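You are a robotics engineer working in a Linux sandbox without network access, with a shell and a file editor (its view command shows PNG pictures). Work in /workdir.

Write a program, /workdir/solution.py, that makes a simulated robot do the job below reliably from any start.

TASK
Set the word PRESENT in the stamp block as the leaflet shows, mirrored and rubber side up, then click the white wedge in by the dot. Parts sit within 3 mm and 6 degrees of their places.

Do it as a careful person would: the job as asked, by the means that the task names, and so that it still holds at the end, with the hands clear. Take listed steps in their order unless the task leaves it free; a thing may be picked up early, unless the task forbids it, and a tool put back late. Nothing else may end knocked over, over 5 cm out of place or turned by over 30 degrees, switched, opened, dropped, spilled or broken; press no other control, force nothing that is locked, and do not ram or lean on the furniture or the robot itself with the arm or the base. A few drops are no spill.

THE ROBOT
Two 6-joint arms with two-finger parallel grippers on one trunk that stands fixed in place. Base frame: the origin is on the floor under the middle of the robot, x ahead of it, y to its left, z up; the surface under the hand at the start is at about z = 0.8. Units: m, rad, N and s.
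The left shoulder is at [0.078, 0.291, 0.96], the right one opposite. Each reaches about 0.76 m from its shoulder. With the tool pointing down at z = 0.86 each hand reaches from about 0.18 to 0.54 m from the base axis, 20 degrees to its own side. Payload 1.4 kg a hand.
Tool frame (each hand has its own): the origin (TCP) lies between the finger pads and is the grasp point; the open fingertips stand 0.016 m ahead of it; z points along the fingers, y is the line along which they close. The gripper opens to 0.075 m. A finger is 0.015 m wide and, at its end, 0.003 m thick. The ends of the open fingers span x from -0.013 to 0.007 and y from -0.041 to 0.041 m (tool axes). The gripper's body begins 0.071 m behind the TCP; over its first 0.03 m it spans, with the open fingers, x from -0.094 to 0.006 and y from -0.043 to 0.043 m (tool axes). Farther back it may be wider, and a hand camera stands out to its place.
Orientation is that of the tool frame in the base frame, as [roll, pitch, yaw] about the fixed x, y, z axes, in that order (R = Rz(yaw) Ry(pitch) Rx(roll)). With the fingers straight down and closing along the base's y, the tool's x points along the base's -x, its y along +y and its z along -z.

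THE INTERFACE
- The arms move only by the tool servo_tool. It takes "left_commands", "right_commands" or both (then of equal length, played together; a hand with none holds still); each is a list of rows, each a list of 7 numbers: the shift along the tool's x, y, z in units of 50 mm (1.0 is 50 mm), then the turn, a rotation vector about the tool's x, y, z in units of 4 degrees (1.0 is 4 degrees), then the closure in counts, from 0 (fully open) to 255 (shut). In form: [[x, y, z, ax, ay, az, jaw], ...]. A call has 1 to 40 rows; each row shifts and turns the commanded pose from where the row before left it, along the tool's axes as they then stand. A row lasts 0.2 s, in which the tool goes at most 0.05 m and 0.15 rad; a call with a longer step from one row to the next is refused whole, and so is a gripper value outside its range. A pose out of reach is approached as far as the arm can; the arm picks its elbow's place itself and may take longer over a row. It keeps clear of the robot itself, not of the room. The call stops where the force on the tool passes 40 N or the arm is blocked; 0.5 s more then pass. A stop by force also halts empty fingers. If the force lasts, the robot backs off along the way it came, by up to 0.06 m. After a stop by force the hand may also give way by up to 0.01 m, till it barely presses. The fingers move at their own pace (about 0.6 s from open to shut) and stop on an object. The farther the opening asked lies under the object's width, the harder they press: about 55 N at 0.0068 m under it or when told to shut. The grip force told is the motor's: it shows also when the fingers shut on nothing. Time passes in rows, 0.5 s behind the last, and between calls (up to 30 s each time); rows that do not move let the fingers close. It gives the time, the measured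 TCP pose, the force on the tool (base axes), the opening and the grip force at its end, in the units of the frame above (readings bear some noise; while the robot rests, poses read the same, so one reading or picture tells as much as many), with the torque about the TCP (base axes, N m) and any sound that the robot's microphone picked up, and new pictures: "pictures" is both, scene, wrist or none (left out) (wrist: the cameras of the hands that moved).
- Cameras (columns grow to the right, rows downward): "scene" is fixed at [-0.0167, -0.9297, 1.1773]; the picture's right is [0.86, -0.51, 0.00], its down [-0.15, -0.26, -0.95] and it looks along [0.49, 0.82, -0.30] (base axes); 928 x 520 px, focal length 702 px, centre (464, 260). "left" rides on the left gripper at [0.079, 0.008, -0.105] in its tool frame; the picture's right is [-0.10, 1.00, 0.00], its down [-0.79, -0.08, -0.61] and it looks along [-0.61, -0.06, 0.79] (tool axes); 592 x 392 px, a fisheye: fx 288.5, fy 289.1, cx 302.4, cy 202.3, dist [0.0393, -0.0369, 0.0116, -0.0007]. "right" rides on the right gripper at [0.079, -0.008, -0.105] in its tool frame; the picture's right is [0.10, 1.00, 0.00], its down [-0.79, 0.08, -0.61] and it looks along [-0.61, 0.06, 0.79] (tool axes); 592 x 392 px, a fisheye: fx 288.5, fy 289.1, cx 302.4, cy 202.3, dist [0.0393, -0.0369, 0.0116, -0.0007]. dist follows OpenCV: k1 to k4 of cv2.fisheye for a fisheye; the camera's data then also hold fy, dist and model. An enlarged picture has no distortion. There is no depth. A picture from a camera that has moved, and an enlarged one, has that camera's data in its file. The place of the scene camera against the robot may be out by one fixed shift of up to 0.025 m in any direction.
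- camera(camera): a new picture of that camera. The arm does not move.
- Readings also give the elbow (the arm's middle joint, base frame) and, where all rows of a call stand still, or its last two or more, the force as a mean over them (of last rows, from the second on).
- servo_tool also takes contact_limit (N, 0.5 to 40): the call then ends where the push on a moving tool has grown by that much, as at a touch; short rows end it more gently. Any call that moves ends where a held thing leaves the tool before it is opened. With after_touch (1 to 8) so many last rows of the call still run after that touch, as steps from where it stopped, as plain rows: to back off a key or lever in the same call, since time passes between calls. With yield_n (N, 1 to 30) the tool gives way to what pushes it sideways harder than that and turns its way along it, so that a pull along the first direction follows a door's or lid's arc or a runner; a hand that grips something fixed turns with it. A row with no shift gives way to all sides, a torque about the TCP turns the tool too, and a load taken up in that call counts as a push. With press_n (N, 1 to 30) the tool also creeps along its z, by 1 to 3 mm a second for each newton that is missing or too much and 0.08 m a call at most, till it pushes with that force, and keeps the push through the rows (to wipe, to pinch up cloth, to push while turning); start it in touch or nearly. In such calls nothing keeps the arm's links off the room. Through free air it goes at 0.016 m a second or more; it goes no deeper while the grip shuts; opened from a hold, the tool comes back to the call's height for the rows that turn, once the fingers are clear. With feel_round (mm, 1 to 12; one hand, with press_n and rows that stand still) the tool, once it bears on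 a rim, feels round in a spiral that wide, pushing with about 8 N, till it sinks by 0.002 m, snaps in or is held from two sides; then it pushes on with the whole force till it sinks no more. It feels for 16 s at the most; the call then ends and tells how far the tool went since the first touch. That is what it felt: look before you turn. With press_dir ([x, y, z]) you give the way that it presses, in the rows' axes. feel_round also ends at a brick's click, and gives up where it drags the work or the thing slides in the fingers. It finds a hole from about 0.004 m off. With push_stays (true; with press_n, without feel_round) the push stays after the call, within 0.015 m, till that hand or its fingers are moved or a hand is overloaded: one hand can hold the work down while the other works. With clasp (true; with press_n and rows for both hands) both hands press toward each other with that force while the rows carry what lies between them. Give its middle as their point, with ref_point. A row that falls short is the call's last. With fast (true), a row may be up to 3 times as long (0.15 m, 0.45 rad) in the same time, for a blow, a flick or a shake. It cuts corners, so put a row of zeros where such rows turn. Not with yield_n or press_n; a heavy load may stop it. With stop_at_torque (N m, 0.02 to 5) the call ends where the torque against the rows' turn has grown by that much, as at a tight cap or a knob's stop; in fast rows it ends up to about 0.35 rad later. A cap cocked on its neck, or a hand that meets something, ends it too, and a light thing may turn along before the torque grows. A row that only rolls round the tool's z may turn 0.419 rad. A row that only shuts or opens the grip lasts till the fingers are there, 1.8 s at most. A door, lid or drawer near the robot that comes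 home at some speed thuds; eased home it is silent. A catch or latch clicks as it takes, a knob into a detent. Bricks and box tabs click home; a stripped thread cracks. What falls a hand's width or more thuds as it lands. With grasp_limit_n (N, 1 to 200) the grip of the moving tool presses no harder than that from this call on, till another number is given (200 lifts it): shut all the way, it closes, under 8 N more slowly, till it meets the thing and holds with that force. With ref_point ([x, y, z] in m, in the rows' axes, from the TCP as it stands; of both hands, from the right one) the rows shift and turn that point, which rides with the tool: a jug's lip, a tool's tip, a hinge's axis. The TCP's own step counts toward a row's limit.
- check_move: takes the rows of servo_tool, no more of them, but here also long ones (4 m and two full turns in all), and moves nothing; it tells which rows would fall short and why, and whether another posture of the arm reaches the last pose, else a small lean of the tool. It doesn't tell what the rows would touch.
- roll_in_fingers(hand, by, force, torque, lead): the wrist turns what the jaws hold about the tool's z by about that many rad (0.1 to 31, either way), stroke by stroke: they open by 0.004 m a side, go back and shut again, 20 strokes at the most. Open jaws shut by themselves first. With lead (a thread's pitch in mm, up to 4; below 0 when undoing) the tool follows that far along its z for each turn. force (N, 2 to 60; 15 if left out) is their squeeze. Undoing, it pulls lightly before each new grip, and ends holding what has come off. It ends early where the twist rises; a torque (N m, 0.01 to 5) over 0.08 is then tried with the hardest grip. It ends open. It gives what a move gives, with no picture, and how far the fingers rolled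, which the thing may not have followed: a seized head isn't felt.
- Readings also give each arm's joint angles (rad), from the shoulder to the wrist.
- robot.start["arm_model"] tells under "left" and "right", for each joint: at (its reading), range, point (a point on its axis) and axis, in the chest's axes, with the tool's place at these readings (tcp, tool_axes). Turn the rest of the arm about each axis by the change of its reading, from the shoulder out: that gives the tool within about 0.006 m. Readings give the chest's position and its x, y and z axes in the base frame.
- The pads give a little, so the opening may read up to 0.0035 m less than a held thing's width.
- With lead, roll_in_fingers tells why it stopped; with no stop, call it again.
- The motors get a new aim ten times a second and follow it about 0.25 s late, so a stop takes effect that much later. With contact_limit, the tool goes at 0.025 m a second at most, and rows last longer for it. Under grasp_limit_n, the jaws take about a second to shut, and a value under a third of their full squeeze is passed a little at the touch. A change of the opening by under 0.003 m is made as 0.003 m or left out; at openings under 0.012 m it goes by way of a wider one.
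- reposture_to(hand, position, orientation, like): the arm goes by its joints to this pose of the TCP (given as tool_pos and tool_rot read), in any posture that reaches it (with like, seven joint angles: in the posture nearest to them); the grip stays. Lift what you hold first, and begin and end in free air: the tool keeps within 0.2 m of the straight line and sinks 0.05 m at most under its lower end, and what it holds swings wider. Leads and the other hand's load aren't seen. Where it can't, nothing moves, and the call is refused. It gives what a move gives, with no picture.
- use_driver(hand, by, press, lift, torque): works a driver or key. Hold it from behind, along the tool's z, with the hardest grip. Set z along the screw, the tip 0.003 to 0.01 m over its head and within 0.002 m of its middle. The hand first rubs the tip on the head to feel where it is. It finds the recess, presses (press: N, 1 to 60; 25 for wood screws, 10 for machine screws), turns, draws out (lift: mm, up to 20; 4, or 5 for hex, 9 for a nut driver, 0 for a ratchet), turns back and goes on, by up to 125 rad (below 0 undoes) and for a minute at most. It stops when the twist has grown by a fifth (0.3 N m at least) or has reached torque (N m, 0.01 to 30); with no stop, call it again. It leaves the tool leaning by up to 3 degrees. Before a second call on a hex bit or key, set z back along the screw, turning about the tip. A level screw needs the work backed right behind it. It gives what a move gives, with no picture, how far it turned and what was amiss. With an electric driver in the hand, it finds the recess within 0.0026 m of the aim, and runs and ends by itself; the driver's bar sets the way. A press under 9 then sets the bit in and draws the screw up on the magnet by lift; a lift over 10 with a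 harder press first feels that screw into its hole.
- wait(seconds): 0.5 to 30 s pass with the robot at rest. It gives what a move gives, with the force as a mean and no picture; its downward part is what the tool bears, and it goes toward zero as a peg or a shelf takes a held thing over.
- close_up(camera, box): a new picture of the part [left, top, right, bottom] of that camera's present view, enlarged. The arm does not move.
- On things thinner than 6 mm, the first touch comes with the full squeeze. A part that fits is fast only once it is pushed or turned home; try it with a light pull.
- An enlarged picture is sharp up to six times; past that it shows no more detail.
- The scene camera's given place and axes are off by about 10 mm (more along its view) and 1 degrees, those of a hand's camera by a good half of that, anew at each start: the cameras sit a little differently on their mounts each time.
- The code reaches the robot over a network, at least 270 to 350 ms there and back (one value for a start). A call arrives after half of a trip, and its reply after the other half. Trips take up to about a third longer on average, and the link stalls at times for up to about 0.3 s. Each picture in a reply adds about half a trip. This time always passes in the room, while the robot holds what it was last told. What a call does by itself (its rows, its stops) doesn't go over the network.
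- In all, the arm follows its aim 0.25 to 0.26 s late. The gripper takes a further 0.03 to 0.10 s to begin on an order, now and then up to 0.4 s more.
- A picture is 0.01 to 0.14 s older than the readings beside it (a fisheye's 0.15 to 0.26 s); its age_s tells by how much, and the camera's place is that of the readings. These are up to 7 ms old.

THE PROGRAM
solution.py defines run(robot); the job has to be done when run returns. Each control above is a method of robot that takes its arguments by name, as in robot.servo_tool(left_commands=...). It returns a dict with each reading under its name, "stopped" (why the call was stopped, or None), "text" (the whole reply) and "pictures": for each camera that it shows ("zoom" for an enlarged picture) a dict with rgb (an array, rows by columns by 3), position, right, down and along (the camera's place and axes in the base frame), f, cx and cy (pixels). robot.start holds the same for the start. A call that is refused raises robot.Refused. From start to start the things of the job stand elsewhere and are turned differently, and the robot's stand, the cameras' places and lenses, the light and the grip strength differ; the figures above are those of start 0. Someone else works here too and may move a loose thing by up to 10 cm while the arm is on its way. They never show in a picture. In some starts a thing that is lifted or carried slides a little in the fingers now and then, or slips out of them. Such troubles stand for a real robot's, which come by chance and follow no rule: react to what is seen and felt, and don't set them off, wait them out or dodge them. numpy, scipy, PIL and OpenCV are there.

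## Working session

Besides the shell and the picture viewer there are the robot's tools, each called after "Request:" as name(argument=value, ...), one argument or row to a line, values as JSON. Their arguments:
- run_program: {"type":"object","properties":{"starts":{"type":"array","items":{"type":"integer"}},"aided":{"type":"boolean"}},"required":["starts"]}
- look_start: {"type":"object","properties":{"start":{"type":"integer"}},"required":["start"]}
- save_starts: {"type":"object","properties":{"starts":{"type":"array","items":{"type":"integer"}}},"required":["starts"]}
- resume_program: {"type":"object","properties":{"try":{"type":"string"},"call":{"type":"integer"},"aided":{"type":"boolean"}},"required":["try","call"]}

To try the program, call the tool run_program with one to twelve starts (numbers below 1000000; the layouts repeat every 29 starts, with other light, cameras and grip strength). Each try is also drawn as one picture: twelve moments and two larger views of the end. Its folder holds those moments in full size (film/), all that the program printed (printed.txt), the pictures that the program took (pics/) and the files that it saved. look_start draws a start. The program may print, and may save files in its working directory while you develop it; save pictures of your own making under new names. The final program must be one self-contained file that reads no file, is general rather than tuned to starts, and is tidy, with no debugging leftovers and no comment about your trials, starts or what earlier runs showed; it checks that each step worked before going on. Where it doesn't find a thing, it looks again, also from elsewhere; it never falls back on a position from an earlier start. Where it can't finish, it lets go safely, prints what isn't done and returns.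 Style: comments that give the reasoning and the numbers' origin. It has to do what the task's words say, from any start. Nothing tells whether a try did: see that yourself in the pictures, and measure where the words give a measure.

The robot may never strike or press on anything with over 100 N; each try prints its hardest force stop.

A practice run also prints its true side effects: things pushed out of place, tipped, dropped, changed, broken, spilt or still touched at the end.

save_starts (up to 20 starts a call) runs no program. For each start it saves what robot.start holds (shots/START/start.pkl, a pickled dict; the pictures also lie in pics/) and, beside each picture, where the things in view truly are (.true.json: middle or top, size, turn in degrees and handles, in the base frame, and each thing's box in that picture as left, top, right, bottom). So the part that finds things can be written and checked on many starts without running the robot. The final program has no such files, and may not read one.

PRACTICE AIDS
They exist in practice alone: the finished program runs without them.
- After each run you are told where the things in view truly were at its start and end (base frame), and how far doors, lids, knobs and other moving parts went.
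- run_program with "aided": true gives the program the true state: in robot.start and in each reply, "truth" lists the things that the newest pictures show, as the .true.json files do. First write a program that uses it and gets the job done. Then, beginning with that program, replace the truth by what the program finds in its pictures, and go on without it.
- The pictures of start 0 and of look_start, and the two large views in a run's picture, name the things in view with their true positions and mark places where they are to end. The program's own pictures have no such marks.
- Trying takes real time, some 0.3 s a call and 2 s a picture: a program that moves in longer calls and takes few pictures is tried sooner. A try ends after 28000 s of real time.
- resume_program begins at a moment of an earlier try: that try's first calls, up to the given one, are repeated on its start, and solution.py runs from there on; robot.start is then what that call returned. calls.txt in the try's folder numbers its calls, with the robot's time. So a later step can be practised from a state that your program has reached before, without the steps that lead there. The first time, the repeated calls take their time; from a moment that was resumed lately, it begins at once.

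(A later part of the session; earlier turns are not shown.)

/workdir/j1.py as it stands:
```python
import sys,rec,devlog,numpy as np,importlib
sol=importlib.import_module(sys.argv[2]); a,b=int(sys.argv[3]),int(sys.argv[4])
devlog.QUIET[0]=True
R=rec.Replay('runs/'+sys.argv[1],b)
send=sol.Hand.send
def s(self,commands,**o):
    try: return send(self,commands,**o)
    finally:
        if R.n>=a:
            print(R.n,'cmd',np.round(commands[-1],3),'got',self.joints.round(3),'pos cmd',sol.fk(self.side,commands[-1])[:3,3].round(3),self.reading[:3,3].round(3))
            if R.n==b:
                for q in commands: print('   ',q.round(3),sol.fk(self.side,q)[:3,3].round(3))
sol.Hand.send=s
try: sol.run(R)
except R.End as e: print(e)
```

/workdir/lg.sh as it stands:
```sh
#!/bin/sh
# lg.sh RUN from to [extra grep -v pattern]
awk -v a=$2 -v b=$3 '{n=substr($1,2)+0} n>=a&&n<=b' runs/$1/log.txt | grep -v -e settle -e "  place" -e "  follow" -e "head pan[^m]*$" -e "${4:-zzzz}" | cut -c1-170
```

```bash
cd /workdir; cat src/7_hand.py
```

```text
# ---------------------------------------------------------------------------------------------
# One arm with its gripper and camera
# ---------------------------------------------------------------------------------------------

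class Setback(Exception):
    """A step did not work out; the job looks again and goes on from what it finds."""


FULL_OPENING = 0.075
# A moving joint trails its command by its friction: this far (rad), as measured in slow steps.
LAG = np.array([0.0045, 0.016, 0.009, 0.0095, 0.01, 0.0068])
STIFFNESS = np.array([80, 80, 80, 15, 10, 10])     # N m to the rad, as measured by pressing on the block
# How far the readings may be out before any picture: each joint's zero, the arm's base against
# the block, and a rest at the tool that changes with the posture.
ERROR_SPREAD = np.r_[[0.035] * 6, 0.025, 0.025, 0.012, 0.01, 0.01, 0.1, [0.0015] * 3, [0.007] * 3]
# The board lies loose. Its sliding adds to those errors: a shift, and a turn about a point 0.3 m off.
SLIDE = np.diag(np.r_[[0] * 6, 1, 1, 0, 0, 0, 1 / 0.3, [0] * 6] ** 2)


class Hand:
    """Moves one arm, and learns from its pictures where that arm truly is."""

    def __init__(self, robot, side):
        self.robot, self.side = robot, side
        self.mount = nominal_mount(side)
        self.base = np.eye(4)                      # the base frame in the block's, once that is found
        self.errors, self.covariance = np.zeros(18), np.diag(ERROR_SPREAD ** 2)
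        self.dazzled = False                       # whether its camera has overexposed the board
        self.clicked = False
        self.read(robot.start)
        self.command = self.pictured = self.joints
        self.sag = np.zeros(6)                     # the middle of each joint's friction band
        self.heading = np.zeros(6)                 # to which side of that band each joint leans
        self.in_step = False                       # whether command is what the robot aims at
        self.trail = []                            # the last way that it travelled, backwards
        self.jaw = FULL_OPENING
        self.load = None                           # the held part, and its pose in the tool frame
        self.home = ik(side, pose(attitude(0, 8), (0.24, 0.33 * SIDES[side], 1.03)))

    # ----- Where the arm is

    def read(self, reply):
        self.reply = reply
        turn = Rotation.from_euler("xyz", reply[f"{self.side}_tool_rot"]).as_matrix()
        self.reading = pose(turn, reply[f"{self.side}_tool_pos"])
        self.joints = ik(self.side, self.reading)
        self.opening = reply[f"{self.side}_opening"]
        self.clicked |= any(sound in str(reply.get("heard")) for sound in ("snap", "click"))

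    def start_from(self, other):
        """Forgets what it knew of its errors, and takes the block's place from the other hand."""
        self.base = twist(other.errors[6:12]) @ other.base
        self.errors, self.covariance = np.zeros(18), np.diag(ERROR_SPREAD ** 2)

    def tool_at(self, q, errors=None):
        errors = self.errors if errors is None else errors
        return twist(errors[..., 6:12]) @ self.base @ fk(self.side, q + errors[..., :6]) @ twist(errors[..., 12:])

    @property
    def tool(self):
        return self.tool_at(self.joints)

    def solve(self, T):
        """The joint readings at which the tool truly stands at T."""
        base = twist(self.errors[6:12]) @ self.base
        return ik(self.side, inv(base) @ T @ inv(twist(self.errors[12:]))) - self.errors[:6]

    def clearances(self, q, room, opening, load=None):
        """The gap between the room and each ball of the arm, the hand and its load."""
        chain = links(self.side, q + self.errors[:6])
        base = twist(self.errors[6:12]) @ self.base
        balls = hand_balls(opening)
        if load:
            corners = grid((-1, 0, 1), (-1, 0, 1), (-1, 1)) * load[0].half
            balls = np.vstack([balls, np.c_[apply(load[1], corners), np.zeros(len(corners))]])
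        groups = [(self.tool_at(q), balls)] + [(base @ chain[k], group) for k, group in ARM_BALLS.items()]
        points = np.concatenate([apply(T, group[:, :3]) for T, group in groups], -2)
        return room.gaps(points) - np.concatenate([group[:, 3] for _, group in groups])

    def strain(self, T, room, opening, lift=0.03):
        """A cost of tool poses: nil with room all round, infinite where the arm cannot stand or
        cannot rise straight up by lift."""
        q, risen = self.solve(T), self.solve(pose(p=lift * UP) @ T)
        slack = np.minimum(joint_room(q), joint_room(risen))
        cost = np.full(len(T), np.inf)
        # 0.05 rad leave room for the friction band and for small corrections.
        ok = np.flatnonzero(slack > 0.05)
        for chunk in np.array_split(ok, len(ok) // 1500 + 1) if len(ok) else []:
            gaps = self.clearances(q[chunk], room, opening)
            cost[chunk] = np.where(gaps.min(1) > 0.001, 0.25 * (ramp(gaps, 0.008, 0) ** 2).sum(1), np.inf)
        return cost + ramp(slack, 0.2, 0.05) ** 2 + 12 * (overbent(q) + overbent(risen))

    # ----- Seeing

    def view_of(self, picture):
        fingers = carried(inv(self.mount), finger_solids(self.opening))
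        return View(picture, self.tool @ self.mount, fingers)

    def picture(self):
        return self.robot.camera(camera=self.side)["pictures"][self.side]

    def look(self, solids):
        """A new picture, placed by the block and board in it."""
        view = self.view_of(self.picture())
        self.place(view, solids)
        return view

    def place(self, view, solids):
        """Fits a view to the block and lets a Kalman filter put the misfit down to the arm's errors."""
        kept = np.r_[np.ones(12), [np.exp(-norm(self.joints - self.pictured) / 0.5) * 0.9] * 6]
        self.errors = self.errors * kept
        self.covariance = self.covariance * np.outer(kept, kept) + np.diag((1 - kept ** 2) * ERROR_SPREAD ** 2)
        self.pictured = self.joints
        view.pose = self.tool @ self.mount
        view.balance()
        slopes = untwist(self.tool_at(self.joints, self.errors + 1e-5 * np.eye(18)) @ inv(self.tool)).T * 1e5
        unsure = np.trace((slopes @ self.covariance @ slopes.T)[:3, :3]) > 0.008 ** 2
        # If no fit holds close by, the board may have been knocked aside; that takes better proof.
        fits = [(False, True, 0), (True, True, 0), (True, True, 0.015), (False, False, 0)]
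        if unsure:     # a dazzled view shows little but the block, so to start from, it needs most of that
            rim = FIXTURE.edges[FIXTURE.names == "rim", :3]
            fits = [] if view.dazzled and view.sees(rim).mean() < 0.8 else fits[1:2]
        for rough, ends, slid in fits:
            covariance = self.covariance + slid ** 2 * SLIDE
            before = slopes @ covariance @ slopes.T
            shift, after, share = fit_fixture(view, before, solids, rough, ends)
            if share > (0.85 if slid else 0.68):
                gain = covariance @ slopes.T @ np.linalg.inv(before)
                self.errors = self.errors + gain @ untwist(inv(shift))
                self.covariance = covariance - gain @ (before - after) @ gain.T
                view.pose, view.placed = inv(shift) @ view.pose, True
                self.dazzled |= view.dazzled
                break
        log("  place", self.side, "dazzled" * int(view.dazzled), *(["share %.2f" % share, "rough" * rough + "long" * (not ends) + "SLID" * bool(slid), (untwist(inv(self.tool) @ shift @ self.tool) * 1e3).round(1)] if fits else ["no fit"]))
        return view.placed

    def enlarge(self, view, point, size):
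        """A close-up of size (m) across round a point of the view just taken."""
        half = int(np.clip(view.scale(point) * size * 500, 48, 190))
        limit = np.array(view.rgb.shape[1::-1]) - half
        x, y = np.clip(view.pixels(point), half, limit).astype(int).tolist()
        reply = self.robot.close_up(camera=self.side, box=[x - half, y - half, x + half, y + half])
        zoom = View(reply["pictures"]["zoom"], view.pose, view.fingers)
        zoom.board_colour = view.board_colour
        return zoom

    # ----- Moving

    def rows(self, commands):
        T = fk(self.side, np.vstack([self.command, commands]))
        steps = untwist(inv(T[:-1]) @ T[1:])
        jaw = round(255 * (1 - self.jaw / FULL_OPENING))
        return np.c_[steps[:, :3] / 0.05, np.degrees(steps[:, 3:]) / 4, np.full(len(steps), jaw)].tolist()

    def send(self, commands, **options):
        """Plays joint commands, a row each. A stop ends it with a Setback."""
        for first in range(0, len(commands), 40):
            batch = commands[first:first + 40]
            try:
                self.read(self.robot.servo_tool(**{f"{self.side}_commands": self.rows(batch)}, **options))
            except self.robot.Refused as refusal:
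                raise Setback(f"a move was refused: {refusal}") from None
            self.command = batch[-1]
            if "out of reach" in self.reply["text"]:
                self.in_step = False
            if self.reply["stopped"]:
                self.rest()
                raise Setback(f"the {self.side} arm stopped: {self.reply['stopped']}")

    def rest(self):
        """After the robot has moved by its own rules, its aim is only known to be near the reading."""
        self.command, self.heading, self.in_step = self.joints, np.zeros(6), False

    def get_in_step(self):
        """Rows are relative, so in free air the aim is set anew by an absolute move on the spot."""
        q = np.clip(self.command, JOINT_LOW + 0.02, JOINT_HIGH - 0.02)
        T = fk(self.side, q)
        try:
            self.read(self.robot.reposture_to(
                hand=self.side, position=T[:3, 3].tolist(), like=self.reply[f"{self.side}_joint angles"],
                orientation=Rotation.from_matrix(T[:3, :3]).as_euler("xyz").tolist()))
            self.command, self.in_step = q, True
        except self.robot.Refused:
            pass

    def between(self, a, b, step):
        """Joint angles from a (left out) to b, at most step apart at the tool. The tool turns
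        accordingly slowly, and never by the 0.15 rad that a row is allowed."""
        T = fk(self.side, np.linspace(a, b, 9))
        moves = untwist(inv(T[:-1]) @ T[1:])
        count = 8 * max(norm(moves[:, :3], axis=1).max() / step, norm(moves[:, 3:], axis=1).max() / min(0.13, 6 * step))
        return np.linspace(a, b, int(count) + 2)[1:]

    def follow(self, path, step=0.04, free=True):
        """Goes through joint readings, each command leading its joint by the friction band. A move
        in free air also shows where the middle of that band lies."""
        commands, start, expected = [self.command], self.joints, self.joints
        for q in path:
            self.heading = np.clip(self.heading + (q - start) / 0.0015, -1, 1)
            command = np.clip(q + self.sag + LAG * self.heading, JOINT_LOW + 0.015, JOINT_HIGH - 0.015)
            if len(commands) > 1 and step > 0.02:  # the arm trails by a row, and would cut the corner
                commands.append(commands[-1])
            commands.extend(self.between(commands[-1], command, step))
            start, expected = q, np.clip(expected, command - self.sag - LAG, command - self.sag + LAG)
        # A gentle end and a row at rest, or the soft arm would still swing in the next picture.
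        self.send([*commands[1:-1], *self.between(*commands[-2:], 0.008), commands[-1]])
        log("  follow", ((self.joints - expected) * 1e3).round(), (self.sag * 1e3).round(), free, self.in_step)
        if free and self.in_step:                  # each landing scatters, so it is believed only a little
            self.sag += 0.15 * (expected - self.joints).clip(-0.015, 0.015)

    def straight(self, T, step=0.012, free=True):
        """Moves the tool along a line to T, which has to lie close by."""
        start = self.tool
        move = untwist(inv(start) @ T)
        shares = np.linspace(0, 1, int(norm(move[:3]) / 0.012) + 2)[1:]
        path = self.solve(start @ twist(shares[:, None] * move))
        if joint_room(path).min() < -0.1 or norm(move[3:]) > rad(35):
            raise Setback("a pose is out of reach")
        self.follow(path, step, free)

    def settle(self, T, tolerance, free=True):
        """Corrects until the fingertips are within tolerance (x, y, z) of their place at T.
        Each move lands up to 2 mm off by chance, so a third correction would be no better."""
        for _ in range(2):
            miss = (self.tool - T)[:3] @ [0, 0, 0.012, 1]
            log("  settle", (miss * 1e3).round(1))
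            if (np.abs(miss) > tolerance).any():
                self.straight(T, free=free)

    def push(self, tip, forces):
        """With a point of the tool that already touches, pushes with one force after the other
        and eases off again. Each joint is aimed just as far ahead as its spring needs for that
        force: an aim straight below the tool would also push sideways, by up to a third."""
        slopes = (apply(self.tool_at(self.joints + 1e-5 * np.eye(6)), [tip])[:, 0] - apply(self.tool, [tip])) * 1e5
        commands = [self.command]
        for aim in [*(self.command + forces @ slopes.T / STIFFNESS), self.command]:
            commands += [*self.between(commands[-1], aim, 0.012), aim]
        self.send(commands[1:])

    def way_out(self, T, height, room, opening):
        """The shift that lifts the tool from T by height, within the plane between the fingers:
        upright if there is room, else aslant, as under the leaning leaflet."""
        upward = UP - T[:3, 1] * T[2, 1]
        upward = upward / upward[2] if upward[2] > 0.5 else UP
        shifts = height * (upward + np.outer((0, 0.35, -0.35, 0.7, -0.7), unit(np.cross(T[:3, 1], UP))))
        q = self.solve(pose(p=shifts[:, None] * np.linspace(0, 1, 5)[:, None]) @ T)
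        gaps = self.clearances(q.reshape(-1, 6), room, opening, self.load).reshape(len(shifts), 5, -1)
        lack = (np.minimum(gaps[:, :1], 0.01) - gaps).max((1, 2))      # of 1 cm, or of what there is at T
        return shifts[(lack + 0.001 * np.array([0, 1, 1, 2, 2]) + 0.1 * (-joint_room(q).min(1)).clip(0)).argmin()]

    def rise(self, height, room):
        """Lifts the hand, as far as the joints allow."""
        shift = self.way_out(self.tool, height, room, self.opening)
        path = self.solve(pose(p=np.linspace(0, 1, 5)[1:, None] * shift) @ self.tool)
        path = path[path[:, 2] > 0.3]
        if len(path):
            self.follow(np.clip(path, JOINT_LOW + 0.02, JOINT_HIGH - 0.02), 0.015)

    def set_jaw(self, opening):
        self.jaw = min(opening, FULL_OPENING)
        self.send([self.command] * 2)

    def is_empty(self):
        """Whether the fingers have shut on nothing: no part is thinner than 14 mm."""
        return self.opening < 0.008

    def route(self, goal, room, opening, margin):
        """The shortest of some simple joint paths to the goal that keeps this far from the room, if any."""
        start, s = self.joints, SIDES[self.side]

        def shifted(q, shift):
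            moved = self.solve(pose(p=shift) @ self.tool_at(q))
            moved = np.clip(moved if moved[2] > 0.3 else q, JOINT_LOW + 0.03, JOINT_HIGH - 0.03)
            moved[3] -= overbent(moved)
            return moved

        def keeps_clear(a, b):
            key = a.tobytes() + b.tobytes()
            if key not in known:
                qs = np.vstack([a, self.between(a, b, 0.012)])
                tools, needed = self.tool_at(qs)[:, :3, 3], margin
                for place, there in ends:          # near the ends, no more room is asked than there is
                    needed = np.minimum(needed, there - 0.003 + margin * norm(tools - place, axis=1)[:, None] / 0.075)
                known[key] = (self.clearances(qs, room, opening, self.load) > needed).all()
            return known[key]

        known = {}
        ends = [(self.tool_at(q)[:3, 3], self.clearances(q, room, opening, self.load)) for q in (start, goal)]
        # An end is left or reached from above, along the leaflet's slope, or from beside the leaflet.
        shifts = [0.03 * UP, 0.07 * UP, 0.12 * UP, (0.025, 0, 0.04),
                  (0, 0.04, 0.005), (0.01, 0.08, 0.03), (-0.05, 0.02, 0.02)]
        exits, entries = ([[]] + [[q] for q in (shifted(end, shift) for shift in shifts) if keeps_clear(end, q)]
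                          for end in (start, goal))
        exits += [self.trail[:k + 1] for k in range(1, len(self.trail))]          # or the way it came
        # Between the ends it goes directly, by a place high over the board, by an arc or by its home.
        places = [(-0.1, 0.06 * s, 0.12), (-0.08, 0, 0.16), (-0.15, 0.02 * s, 0.2), (-0.04, -0.05 * s, 0.12)]
        high = self.solve(pose(attitude(-25 * s, np.array([15, 25, 25, 25])), places))
        middles = [[], *([q] for q in high if joint_room(q) > 0.03)]
        middles += [[shifted((start + goal) / 2, 0.06 * UP)], [self.home]]
        paths = [[start] + out + middle + into + [goal] for out, middle, into in product(exits, middles, entries)]
        for path in sorted(paths, key=lambda path: norm(np.diff(path, axis=0), axis=1).sum()):
            if all(map(keeps_clear, path, path[1:])):
                return path[1:]
        return None

    def travel(self, goal, room):
        """Goes to the goal with 15 mm to spare all round or, failing that, slowly with 6."""
        if joint_room(goal) < -0.05:
            raise Setback("a pose is out of reach")
        if not self.in_step:
            self.get_in_step()
        for margin, step in ((0.015, 0.04), (0.006, 0.021)):
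            path = self.route(goal, room, self.opening if self.load else self.jaw, margin)
            if path:
                self.trail = [self.joints, *path][::-1]
                return self.follow(path, step)
        raise Setback(f"the {self.side} arm has no free way")
```

```bash
cd /workdir; ./lg.sh 028_start383 262 290; python3 j1.py 028_start383 sol_028 272 281
```

```text
[263 464] beside [-0.6 -0.5  2.5] [6.4, 3.5, 0.0]
[265 464] load R 0.83 [ 0. -0. -0.] 1.0 (-3.9 -32.8 13.5) yaw -90 tilt 1 ERR [-0.9  1.2  0.5] dyaw 0 ttilt 1 
[266 467] down [-2.5  0.5 -0.6] [0. 0. 0.] [ 0.4  0.4 -0. ] [5.9, 2.1, 3.4]
[268 470] down [ 3.   0.4 -1.7] [ 0.9 -0.2  0. ] [ 0.3 -0.7 -0. ] [-9.9, -2.9, 0.8]
[272 474] load R 0.72 [ 0.   0.1 -0.1] 1.0 (-0.5 -33.9 2.5) yaw -90 tilt 0 ERR [-0.5  1.1  0.5] dyaw 0 ttilt 1 
[272 474] down [-0.5  0.1 -9.5] [-0.2 -0.3  0. ] [-0.2  0.3  0. ] [-3.0, -0.8, 1.9]
[273 477] slid 0.004 lag 0.7 z -5.6 [-8.8, -3.5, -2.1]
[274 478] slid 0.007 lag 3.0 z -9.2 [1.5, 0.1, 3.4]
[278 482] seat R 0.19 expected 0.19 True (-0.5 -23.4 3.0) yaw -90 tilt 0 ERR [-1.5  3.6  1. ] dyaw 0 ttilt 0 
[279] ODD stopped in row 2 (right hand): the force on the tool passed its limit at 40 N (the readings are from after the stop); the commanded pose is now the measured one
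[279 485] SETBACK the right arm stopped: stopped in row 2 (right hand): the force on the tool passed its limit at 40 N (the readings are from after the stop); the command
[285 496] seat T 0.93 expected 0.93 True (0.5 59.4 3.1) yaw -90 tilt 0 ERR [0.5 0.4 1.1] dyaw 0 ttilt 0 
[286 496] seat N 0.88 expected 0.88 True (0.3 39.8 3.1) yaw -90 tilt 0 ERR [ 0.3 -0.2  1.1] dyaw -180 ttilt 0 
[287 496] seat E 0.83 expected 0.83 True (0.2 21.2 3.0) yaw -90 tilt 0 ERR [0.2 0.2 1. ] dyaw 0 ttilt 0 
[288 496] seat S 0.76 expected 0.76 True (-0.0 5.9 3.0) yaw -90 tilt 0 ERR [ 1.  -0.1  1. ] dyaw 0 ttilt 0 
[289 496] seat E 0.88 expected 0.88 True (0.4 -9.7 3.0) yaw -90 tilt 0 ERR [0.4 0.3 1. ] dyaw 0 ttilt 0 
273 cmd [ 0.366  1.089  0.657  1.168  0.39  -1.125] got [ 0.362  1.081  0.655  1.175  0.399 -1.141] pos cmd [ 0.557 -0.081  0.858] [ 0.557 -0.082  0.862]
274 cmd [ 0.371  1.097  0.659  1.154  0.389 -1.119] got [ 0.364  1.088  0.656  1.167  0.396 -1.131] pos cmd [ 0.557 -0.078  0.853] [ 0.558 -0.081  0.859]
275 cmd [ 0.371  1.097  0.659  1.154  0.389 -1.119] got [ 0.365  1.093  0.646  1.17   0.396 -1.131] pos cmd [ 0.557 -0.078  0.853] [ 0.558 -0.08   0.859]
276 cmd [ 0.336  1.141  0.423  1.364  0.413 -1.164] got [ 0.343  1.115  0.435  1.252  0.4   -1.159] pos cmd [ 0.559 -0.094  0.891] [ 0.583 -0.084  0.906]
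[279] ODD stopped in row 2 (right hand): the force on the tool passed its limit at 40 N (the readings are from after the stop); the commanded pose is now the measured one {'stopped in row 2 (right hand)': 'the force on the tool passed its limit at 40 N (the readings are from after the stop); the commanded pose is now the measured one'}
279 cmd [0.352 0.954 0.886 1.09  0.307 1.987] got [ 0.341  1.148  0.522  1.225  0.399 -1.108] pos cmd [ 0.547 -0.027  0.894] [ 0.569 -0.089  0.864]
280 cmd [ 0.341  1.148  0.522  1.225  0.399 -1.108] got [ 0.341  1.141  0.518  1.255  0.399 -1.109] pos cmd [ 0.569 -0.089  0.864] [ 0.564 -0.091  0.867]
281 cmd [ 0.338  1.191  0.415  1.337  0.403 -1.112] got [ 0.339  1.14   0.446  1.269  0.402 -1.109] pos cmd [ 0.561 -0.093  0.868] [ 0.574 -0.088  0.889]
    [ 0.339  1.169  0.469  1.281  0.401 -1.11 ] [ 0.565 -0.091  0.866]
    [ 0.338  1.191  0.415  1.337  0.403 -1.112] [ 0.561 -0.093  0.868]
    [ 0.338  1.191  0.415  1.337  0.403 -1.112] [ 0.561 -0.093  0.868]
end
```

```bash
cd /workdir; cat src/1_arm.py; sed -n 1,400p src/9_job.py
```

```text
# ---------------------------------------------------------------------------------------------
# The arm's kinematics (base frame), from robot.start["arm_model"]
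# ---------------------------------------------------------------------------------------------

SIDES = {"left": 1, "right": -1}
# Joints: base, shoulder, elbow, wrist pitch, wrist yaw, roll. The elbow is kept 0.4 rad short of
# straight, where small shifts of the tool would need large turns.
JOINT_LOW = np.array([-2.583, -1.536, 0.4, -1.536, -1.536, -2.059])
JOINT_HIGH = np.array([2.583, 2.059, 3.054, 1.536, 1.536, 2.059])
SHOULDER, UPPER_ARM, FOREARM, WRIST = 0.02, 0.264, (0.245, 0.06), 0.074
FLANGE_TO_TCP = np.array([0.0439, 0, 0.1663])
FORWARD = rot(1, np.pi / 2)
DOWN = rot(1, np.pi)


def arm_base(side):
    return np.array([0.06, 0.3 * SIDES[side], 0.96])


def links(side, q):
    """The poses behind each of the six joints, and last that of the tool."""
    q = np.asarray(q, float)
    steps = [pose(rot(2, q[..., 0]), arm_base(side)),
             pose(rot(1, q[..., 1]), (SHOULDER, 0, 0)),
             pose(rot(1, q[..., 2] - np.pi / 2), (0, 0, UPPER_ARM)),
             pose(rot(1, q[..., 3]), (FOREARM[0], 0, FOREARM[1])),
             pose(rot(2, q[..., 4]), (WRIST, 0, 0)),
             pose(FORWARD @ rot(2, q[..., 5])),
             pose(p=FLANGE_TO_TCP)]
    chain = steps[:1]
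    for step in steps[1:]:
        chain.append(chain[-1] @ step)
    return chain


def fk(side, q):
    return links(side, q)[-1]


def ik(side, T):
    """Joint angles for a tool pose, elbow up. Out of reach, the elbow lies beyond its range."""
    R = T[..., :3, :3]
    wrist = T[..., :3, 3] - R @ FLANGE_TO_TCP - arm_base(side)
    base = np.arctan2(wrist[..., 1], wrist[..., 0])
    along = (rot(2, -base) @ R)[..., 2]
    yaw = np.arcsin(np.clip(along[..., 1], -1, 1))
    pitch = np.arctan2(-along[..., 2], along[..., 0])
    out = np.hypot(wrist[..., 0], wrist[..., 1]) - SHOULDER - WRIST * np.cos(pitch)
    high = wrist[..., 2] + WRIST * np.sin(pitch)
    span = np.hypot(out, high)
    cosine = (UPPER_ARM ** 2 + span ** 2 - np.hypot(*FOREARM) ** 2) / (2 * UPPER_ARM * span)
    upper = np.arctan2(high, out) + np.arccos(np.clip(cosine, -1, 1))
    fore = (np.arctan2(FOREARM[1], FOREARM[0])
            - np.arctan2(high - UPPER_ARM * np.sin(upper), out - UPPER_ARM * np.cos(upper)))
    rest = np.swapaxes(rot(2, base) @ rot(1, pitch) @ rot(2, yaw) @ FORWARD, -1, -2) @ R
    return np.stack([base, np.pi / 2 - upper, np.where(np.abs(cosine) < 1, fore + upper, 0),
                     pitch - fore, yaw, np.arctan2(rest[..., 1, 0], rest[..., 0, 0])], -1)


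def joint_room(q):
    """How far the tightest joint is from its limit."""
    return np.minimum(q - JOINT_LOW, JOINT_HIGH - q).min(-1)


def overbent(q):
    """By how much the wrist pitch may be past its stop. As measured, that can come at 1.26 rad
    already when the elbow is nearly straight, and the tool then lands centimetres off."""
    return (q[..., 3] - np.interp(q[..., 2], (0.62, 0.85), (1.26, JOINT_HIGH[3]))).clip(0)


def attitude(yaw, tilt):
    """Fingers down, turned by yaw and leaning by tilt toward the camera's side (degrees)."""
    return rot(2, rad(yaw)) @ rot(1, -rad(tilt)) @ DOWN


def nominal_mount(side):
    """The hand camera in the tool frame, as the robot's description gives it."""
    s = SIDES[side]
    right, along = np.array([-0.0976 * s, 0.9952, 0]), np.array([-0.6092, -0.0597 * s, 0.7908])
    R = Rotation.from_matrix(np.c_[right, np.cross(along, right), along]).as_matrix()
    return pose(R, (0.0792, 0.0078 * s, -0.1047))
# ---------------------------------------------------------------------------------------------
# Looking
# ---------------------------------------------------------------------------------------------

# Scores of merit(): in close-ups true poses get over 0.6 and false ones under 0.55; wide pictures
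# show less, and what they suggest is always checked in a close-up before it is gripped.
SURE, LIKELY = 0.57, 0.48
# Places from which views cover the board and the table round it.
SEARCH_PLACES = [(0.06, -0.13), (-0.1, -0.16), (0.06, 0.02), (-0.12, 0.0), (-0.1, 0.17), (0.04, 0.17), (0, -0.25),
                 (0.09, -0.06), (0.08, -0.2)]
# The middles of 41 mm tiles that cover the board and 8 cm of the table round it.
TILES = grid(np.linspace(-0.195, 0.135, 9), np.linspace(-0.29, 0.29, 15), [0])
TILES[:, 2] = ground(TILES) + 0.008


class Bench:
    """What is known of the things on the table, and the looking that keeps it true."""

    def __init__(self, robot):
        self.hands = [Hand(robot, side) for side in SIDES]
        self.hand = self.hands[0]                  # the one at work; the other waits at home
        self.word = [Part(*entry) for entry in WORD]
        self.stamps, self.wedge = self.word[:-1], self.word[-1]
        self.parts = self.word + [Part(*entry) for entry in SPARES]
        self.leaflet = None
        self.ruled_out = []                        # colours and places that proved to be no part

    def others(self, part=None):
        return [other for other in self.parts if other.pose is not None and other is not part]

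    def solids(self, part=None):
        """What may hide this part: the block, the board, the leaflet and all other parts."""
        poses = [(other, other.pose) for other in self.others(part) if not other.lost]
        if self.hand.load and self.hand.load[0] is not part:
            poses.append((self.hand.load[0], self.hand.tool @ self.hand.load[1]))
        parts = [carried(T, [other.solid])[0] for other, T in poses]
        return FIXTURE.solids + [solid(sheet_corners(self.leaflet))] + parts

    def room(self, part=None, hand=None):
        """All but this part. A lost one still counts where it was, in case it was only overlooked."""
        hand = hand or self.hand
        other = self.hands[hand is self.hands[0]]
        return Room(self.others(part), self.leaflet, hand.base, other.tool_at(other.home))

    def use(self, hand):
        if hand is not self.hand:
            self.hand.travel(self.hand.home, self.room())
            self.hand = hand

    # ----- The first look round

    def leave_start(self):
        """Brings both hands home, away from the leaflet's stand, which is as high as they are."""
        for hand in self.hands:
            hand.get_in_step()
            start = hand.reading
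            x, y, z = start[:3, 3]
            places = []
            if z < 0.95:
                # A low hand has the leaning sheet over it or before it, and steps out first.
                places = [(x, y + 0.11, z), (x - 0.1, y + 0.11, z + 0.1)] if x > 0.4 else [(x - 0.06, y, z)]
                places.append((min(x - 0.06, 0.28), places[-1][1], 1.03))
            hand.follow([ik(hand.side, pose(start[:3, :3], place)) for place in places] + [hand.home], 0.025)

    def calibrate(self, hand):
        """Finds the camera's true place on the gripper, against several backgrounds if need be."""
        mounts = []
        for shift in (None, (0, 0), (0.04, -0.08), (-0.03, -0.04), (0.04, 0)):
            if shift is None:
                picture = hand.robot.start["pictures"][hand.side]
            else:
                place = (shift[0], shift[1] * SIDES[hand.side], 0)
                hand.follow([ik(hand.side, pose(p=place) @ fk(hand.side, hand.home))])
                picture = hand.picture()
            mounts += [mount for mount in [fit_mount(picture, hand.side, hand.opening)] if mount is not None]
            if len(mounts) == 2:
                break
        if not mounts:
            raise Setback(f"the {hand.side} camera does not show the fingers clearly")
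        hand.mount = mounts[0] @ twist(untwist(inv(mounts[0]) @ mounts[-1]) / 2)

    def find_block(self, hand):
        """Looks for the block from one high place after another. Gives the view that shows it, if any."""
        s = SIDES[hand.side]
        for x, y, yaw, tilt in ((0.33, 0.12, -25, 10), (0.36, 0.08, -20, 28), (0.3, 0.03, -10, 10),
                                (0.3, 0.15, -45, 10), (0.27, 0.2, -10, 10), (0.27, 0.1, 0, 10)):
            hand.follow([ik(hand.side, pose(attitude(yaw * s, tilt), (x, y * s, 1.0)))])
            picture, hand.base = hand.picture(), np.eye(4)
            for guess in guess_block(hand.view_of(picture)):
                hand.base = inv(guess)
                view = hand.view_of(picture)
                if hand.place(view, FIXTURE.solids):
                    return view
        return None

    def survey(self):
        """Finds the cameras' places, the block and the leaflet."""
        self.leave_start()
        for hand in self.hands:
            self.calibrate(hand)
        left, right = self.hands
        views = [self.find_block(left)]
        if views[0]:                               # from its home the right hand sees the leaflet, and mostly the block
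            right.start_from(left)
            views.append(right.look(FIXTURE.solids))
        if not views[0] or not views[1].placed:
            left.follow([left.home])
            bypass = ik(right.side, pose(p=(0.02, 0.22, 0)) @ fk(right.side, right.home))    # round the leaflet
            right.follow([bypass])
            view = self.find_block(right)
            right.follow([bypass, right.home])
            if not view and not views[0]:
                raise Setback("the stamp block was not found")
            # A camera that missed the block is of little use, and a dazzled one may have mistaken it.
            if not view:
                right.start_from(left)
                right.dazzled = True
            elif not views[0] or left.dazzled:
                left.start_from(right)
                left.dazzled, views[0] = True, view
            views[1:] = [right.look(FIXTURE.solids)]
        for shift in ((0, 0.08, 0), (0.02, 0.14, 0.02), None):
            self.leaflet, match = find_leaflet(views)
            log("leaflet", self.leaflet[:2, 3], match)
            if match > 0.7 or shift is None:       # its drawings in full view give about 1.1
                break
            right.follow([ik(right.side, pose(p=shift) @ fk(right.side, right.home))])
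            views.append(right.look(FIXTURE.solids))
            right.follow([right.home])
        self.notice(views[0])

    def look_round(self):
        """Looks for all parts before any is touched, as a hand might knock one that it has overlooked."""
        # A dazzled hand will do little of the looking, so it first learns its arm's errors at the block.
        for hand in (hand for hand in self.hands if hand.dazzled):
            eyes = []
            with suppress(Setback):                # it may not reach that near
                for distance in (0.26, 0.22, 0.18, 0.18):
                    self.go_and_see(np.zeros(3), distance, seen_from=eyes, hands=[hand])
                    eyes.append(hand.look(self.solids()).eye)
        for point in ((-0.05, 0.1, BOARD_Z), (-0.05, -0.13, BOARD_Z)):
            self.go_and_see(np.array(point), 0.27)
            self.examine(self.look())
        for part in self.parts:
            if part.lost:
                self.search(part, 1)
        # Either E will do for either place; they are taken from right to left.
        first, second = (part for part in self.stamps if part.name == "E")
        if not first.lost and not second.lost and first.pose[1, 3] > second.pose[1, 3]:
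            first.pose, second.pose = second.pose, first.pose
            first.detail, second.detail = second.detail, first.detail
        return True

    # ----- Looking for parts

    def go_and_see(self, point, distance, wanted=UP, seen_from=(), part=None, hands=None):
        """Brings a camera to where it sees a point, or a part there, from about the wanted
        direction, and from elsewhere than before."""
        yaws, tilts, offs = grid(np.arange(-120, 121, 15), np.arange(-35, 21, 5), (4, 12, 20)).T
        R = attitude(yaws, tilts)
        options = []
        for hand in hands or self.hands:
            # The point is to show so many degrees above the picture's middle, where the fingers end.
            rays = (R @ hand.mount[:3, :3] @ rot(0, rad(offs)))[..., 2]
            room = self.room(hand=hand)
            for reach in distance * np.array([1, 1.2, 1.5]):
                eyes = point - reach * rays
                tools = pose(R, eyes - R @ hand.mount[:3, 3])
                q = hand.solve(tools)
                ok = np.flatnonzero(joint_room(q) > 0.06)
                ok = ok[hand.clearances(q[ok], room, FULL_OPENING).min(1, initial=1) > 0.02]
                # Seen from 20 degrees aside, a part shows its sides as well as its top.
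                cost = ((np.arccos(-rays[ok] @ wanted) - rad(20)) / rad(20)) ** 2
                for eye in seen_from:
                    cost += 4 * ramp(norm(rays[ok] - unit(point - eye), axis=1), 0.6, 0.2)
                cost += 3 * hidden(point, eyes[ok], self.solids(part) if part else [])
                cost += 8 * hidden(point, eyes[ok], [room.sheet], 0.015)
                # The block should be in the picture too, to place it by.
                block = apply(inv(tools[ok] @ hand.mount), grid([0], (-BLOCK_Y, 0, BLOCK_Y), [0]))
                slopes = block[..., :2] / block[..., 2:].clip(0.01)
                cost += 1 - ((np.abs(slopes[..., 0]) < 1.2) & (np.abs(slopes[..., 1] + 0.25) < 0.45)).mean(1)
                cost += 0.4 * norm(q[ok] - hand.joints, axis=1) + 0.7 * (hand is not self.hand)
                cost += 3 * (reach / distance - 1) + 6 * hand.dazzled + 25 * overbent(q[ok])
                options += [(c, hand, q[k]) for c, k in zip(cost, ok)]
        for _, hand, q in sorted(options, key=lambda option: option[0])[:48:4]:
            if hand.route(q, self.room(hand=hand), FULL_OPENING, 0.006):
                self.use(hand)
                hand.jaw = FULL_OPENING
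                return hand.travel(q, self.room())
        raise Setback("no camera can be brought to see that place")

    def look(self):
        """A picture by the hand at work, from which all that is known is brought up to date."""
        view = self.hand.look(self.solids())
        if view.placed:
            self.notice(view)
        return view

    def notice(self, view):
        """Marks loose stamps that are no longer where they were as lost, and looks for the lost ones."""
        for part in self.others():
            if part.lost or part.seated or not part.colour:
                continue
            solids, middle = self.solids(part), part.pose[:3, 3]
            if view.scale(middle) < 0.9 or view.sees(apply(part.pose, part.skin[::7]), solids).mean() < 0.6:
                continue
            likeness = view.likeness(sample(view.rgb, view.pixels(apply(part.pose, part.spots))), part.colour)
            if likeness[[BODY, RUBBER]].max(0).mean() < 0.06:
                log("  gone", part.name, middle)
                part.lost = True
            elif view.scale(middle) > 1.35 * part.detail:
                self.adopt([part], view, [middle])
        lost = [part for part in self.parts if part.lost and part.colour]
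        spots = colour_spots(view, {part.colour for part in lost}, self.solids()) if lost else {}
        for part in lost:
            self.adopt([part], view, spots[part.colour])

    def is_open(self, part, place, view):
        """Whether a place is neither another part's nor ruled out for this one, nor owes its colour
        in the view to a twin that stands before it."""
        others = [other for other in self.others(part) if not other.lost]
        twins = [carried(other.pose, [other.solid])[0] for other in others if other.colour == part.colour]
        if hidden(view.eye, place[None], twins, 0.003)[0]:
            return False
        taken = [other.pose[:3, 3] for other in others]
        taken += [spot for colour, spot in self.ruled_out if colour == part.colour]
        if self.hand.load:
            taken.append((self.hand.tool @ self.hand.load[1])[:3, 3])
        on_block = (np.abs(place[:2]) < (BLOCK_X, BLOCK_Y)).all()
        return all(norm(place - spot) > 0.013 for spot in taken) and (part in self.word or not on_block)

    def adopt(self, parts, view, places, least=LIKELY, radius=15):
        """Takes the best pose of any of these parts within radius (mm) of any place, if it is good enough."""
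        found = [(*locate(view, part, place, radius, self.solids(part))[0], part)
                 for part, place in product(parts, places) if self.is_open(part, place, view)]
        found = [(score, T, part) for score, T, part in found if score > least and self.is_open(part, T[:3, 3], view)]
        if found:
            score, T, part = ranked(found)[0]
            part.pose, part.detail, part.lost = T, view.scale(T[:3, 3]), False
            log("  adopt", part.name, "%.2f" % score, describe(T, part))

    def examine(self, view, least=SURE):
        """Checks in close-ups the patches of colour that might be lost parts. A pale patch may be
        the wedge, or any stamp seen from straight above."""
        colours = sorted({part.colour for part in self.parts if part.lost and part.colour}) + [None]
        for colour, places in colour_spots(view, colours, self.solids()).items():
            for place in places:
                parts = [part for part in self.parts
                         if part.lost and colour in (None, part.colour) and self.is_open(part, place, view)]
                if parts:
                    self.adopt(parts, self.hand.enlarge(view, place, 0.075), [place], least)

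    def comb(self, view, point, board_too):
        """On the table's white paper the wedge shows by faint edges alone, and only in close-ups.
        So these are taken tile by tile, from a point outward."""
        tiles = TILES[(board_too | (ground(TILES) == TABLE_Z)) & view.sees(TILES, self.solids())]
        for tile in sorted(tiles, key=lambda tile: norm(tile - point)):
            if self.wedge.lost and norm(tile - point) < 0.125:
                self.adopt([self.wedge], self.hand.enlarge(view, tile, 0.085), [tile], radius=29)

    def search(self, part, rounds):
        """Looks where the part was last, then goes on with its rounds over the board, each from
        other sides than those before. Tells whether something like the part has turned up."""
        def found_at(x, y, distance, seen_from, thorough):
            point = np.array([x, y, BOARD_Z])
            self.go_and_see(point, distance, seen_from=seen_from)
            view = self.look()
            if part.lost:
                self.examine(view, LIKELY if thorough else SURE)
            if part is self.wedge:
                self.comb(view, point, thorough)
            return not part.lost

        if part.pose is not None and found_at(*part.pose[:2, 3], 0.23, [], True):
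            return True
        for _ in range(rounds * len(SEARCH_PLACES)):
            done, k = divmod(len(part.sought), len(SEARCH_PLACES))
            if done > 1 and k == 0:                # it may have been ruled out wrongly, or taken for another
                self.ruled_out.clear()
                for other in self.parts:
                    other.lost = not other.seated
            try:
                distance = (0.22, 0.18, 0.28)[done % 3]
                if found_at(*SEARCH_PLACES[k], distance, part.sought[k::len(SEARCH_PLACES)], done > 0):
                    return True
            finally:
                part.sought.append((self.hand.tool @ self.hand.mount)[:3, 3])
        return False

    def inspect(self, part):
        """Finds how a part lies, in close-ups from as many sides as it takes to be sure."""
        zooms, earlier = [], []
        for _ in range(9):
            if part.lost:
                zooms, earlier = [], []
                if not self.search(part, 3):
                    raise Setback(f"the {part.name} was not found")
            before = part.pose[:3, 3]
            wanted = unit(UP + 0.8 * part.pose[:3, 2] * bool(part.colour))
            self.go_and_see(before, 0.17, wanted, [zoom.eye for zoom in zooms], part)
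            view = self.look()
            if norm(part.pose[:3, 3] - before) > 0.025:             # it has turned up elsewhere
                zooms, earlier = [], []
                continue
            zooms.append(self.hand.enlarge(view, part.pose[:3, 3], 0.075))
            solids = self.solids(part)
            found = locate(zooms[-1], part, part.pose[:3, 3], 14, solids)
            if earlier:                            # no two views agree to the millimetre, so each judges alone
                found = distinct(part, [(np.mean([locate_near(zoom, part, T, solids)[0] for zoom in zooms]), T)
                                        for _, T in found[:4] + earlier])
            (score, T), (rival, _) = found[:2]
            if any(other.seated and norm(other.pose[:3, 3] - T[:3, 3]) < 0.008 for other in self.others(part)):
                score = 0                          # that is a stamp of the row, such as its twin
            earlier = found[:3] * view.placed      # poses from an unplaced view may be a centimetre out
            log("inspect", part.name, self.hand.side, "%.2f rival %.2f" % (score, rival), describe(T, part), show(zooms[-1], part, T))
            if score > LIKELY:
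                part.pose, part.detail, part.lost = T, zooms[-1].scale(T[:3, 3]), False
            if score > SURE and (view.placed and score > rival + 0.08 or len(zooms) == 3):
                return
            # What was put on the block is hardly gone; more likely the view of it is poor.
            if score < LIKELY and not part.on_block or len(zooms) == 3:
                self.ruled_out.append((part.colour, before))
                part.lost = True
        raise Setback(f"the {part.name} could not be made out")


# ---------------------------------------------------------------------------------------------
# The job
# ---------------------------------------------------------------------------------------------

class Job(Bench):
    """Takes the parts to the slot, one after the other."""

    row_in_doubt = False                           # whether a hand may have upset it since the last look

    @property
    def clicked(self):
        return any(hand.clicked for hand in self.hands)

    # ----- Taking and putting down

    def check_place(self, part):
        """Refines a part's pose from where the hand stands, just before it is gripped."""
        hand, before = self.hand, part.pose
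        view, solids = self.look(), self.solids(part)
        shown, _ = shown_edges(view, part, before, solids)
        if len(shown) < 30 or view.sees(apply(before, part.skin), solids).mean() < 0.5:
            log("check", part.name, "hidden")
            return                                 # too little shows from here; the grip will tell
        zoom = hand.enlarge(view, before[:3, 3], 0.06)
        score, T = locate_near(zoom, part, before, solids)
        log("check", part.name, "%.2f" % score, "%.1f" % (difference(part, T, before) * 1e3), describe(T, part), show(zoom, part, T))
        if score >= LIKELY:
            part.pose, part.lost = T, False
        elif part.colour or not hand.dazzled:      # glare may wash out the white wedge
            raise Setback(f"the {part.name} is not as it was")

    def check_load(self, just_gripped=False):
        """Finds how the held part sits in the fingers now. False if the picture does not tell."""
        hand = self.hand
        part, held = hand.load
        view = self.look()
        if hand.is_empty():
            raise Setback(f"the {part.name} has slipped out")
        zoom = hand.enlarge(view, (hand.tool @ held)[:3, 3], 0.06)
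        score, now = locate_held(zoom, part, hand.tool, held, self.solids(part), just_gripped)
        log("load", part.name, "%.2f" % score, ((now - held)[:3, 3] * 1e3).round(1), (untwist(now @ inv(held))[4] * 1e3).round(), describe(hand.tool @ now, part), show(zoom, part, hand.tool @ now))
        if score > 0.45:
            hand.load = (part, now)
        return score > 0.45

    def check_room(self, tool, part=None, load=None):
        """Makes sure that the hand still fits at a pose: things may have been moved meanwhile."""
        hand = self.hand
        q = hand.solve(tool)
        opening = hand.opening if hand.load else hand.jaw
        if joint_room(q) < -0.02 or hand.clearances(q, self.room(part), opening, load).min() < -0.004:
            raise Setback("the hand no longer fits where it was to go")

    def pick(self, part):
        """Takes the part with the first grasp of the best plan for it, and gives that plan."""
        plan = Plan(self.hands, part, self.entry_of(part), [self.room(part, hand) for hand in self.hands])
        hand = plan.hand
        part.tried.append((hand, plan.tool()[:3, :3]))
        self.use(hand)
        hand.jaw = plan.width + SPARE_OPENING
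        hand.travel(hand.solve(pose(p=plan.approach) @ plan.tool()), self.room())
        self.check_place(part)
        self.check_room(plan.tool(), part)
        hand.straight(pose(p=0.75 * plan.approach) @ plan.tool())
        hand.straight(plan.tool())
        self.check_place(part)
        hand.settle(plan.tool(), 0.002)
        hand.set_jaw(0.0)
        log("grip", part.name, "%.1f of %.1f" % (hand.opening * 1e3, plan.width * 1e3), hand.reply[hand.side + "_grip_force"])
        # The pads centre the part, and turn its faces parallel to them unless they hold it by its
        # edges. They give by up to 3.5 mm.
        held = inv(hand.tool) @ part.pose
        held[1, 3] = 0
        side = 2 * part.half[np.abs(held[1, :3]).argmax()]
```

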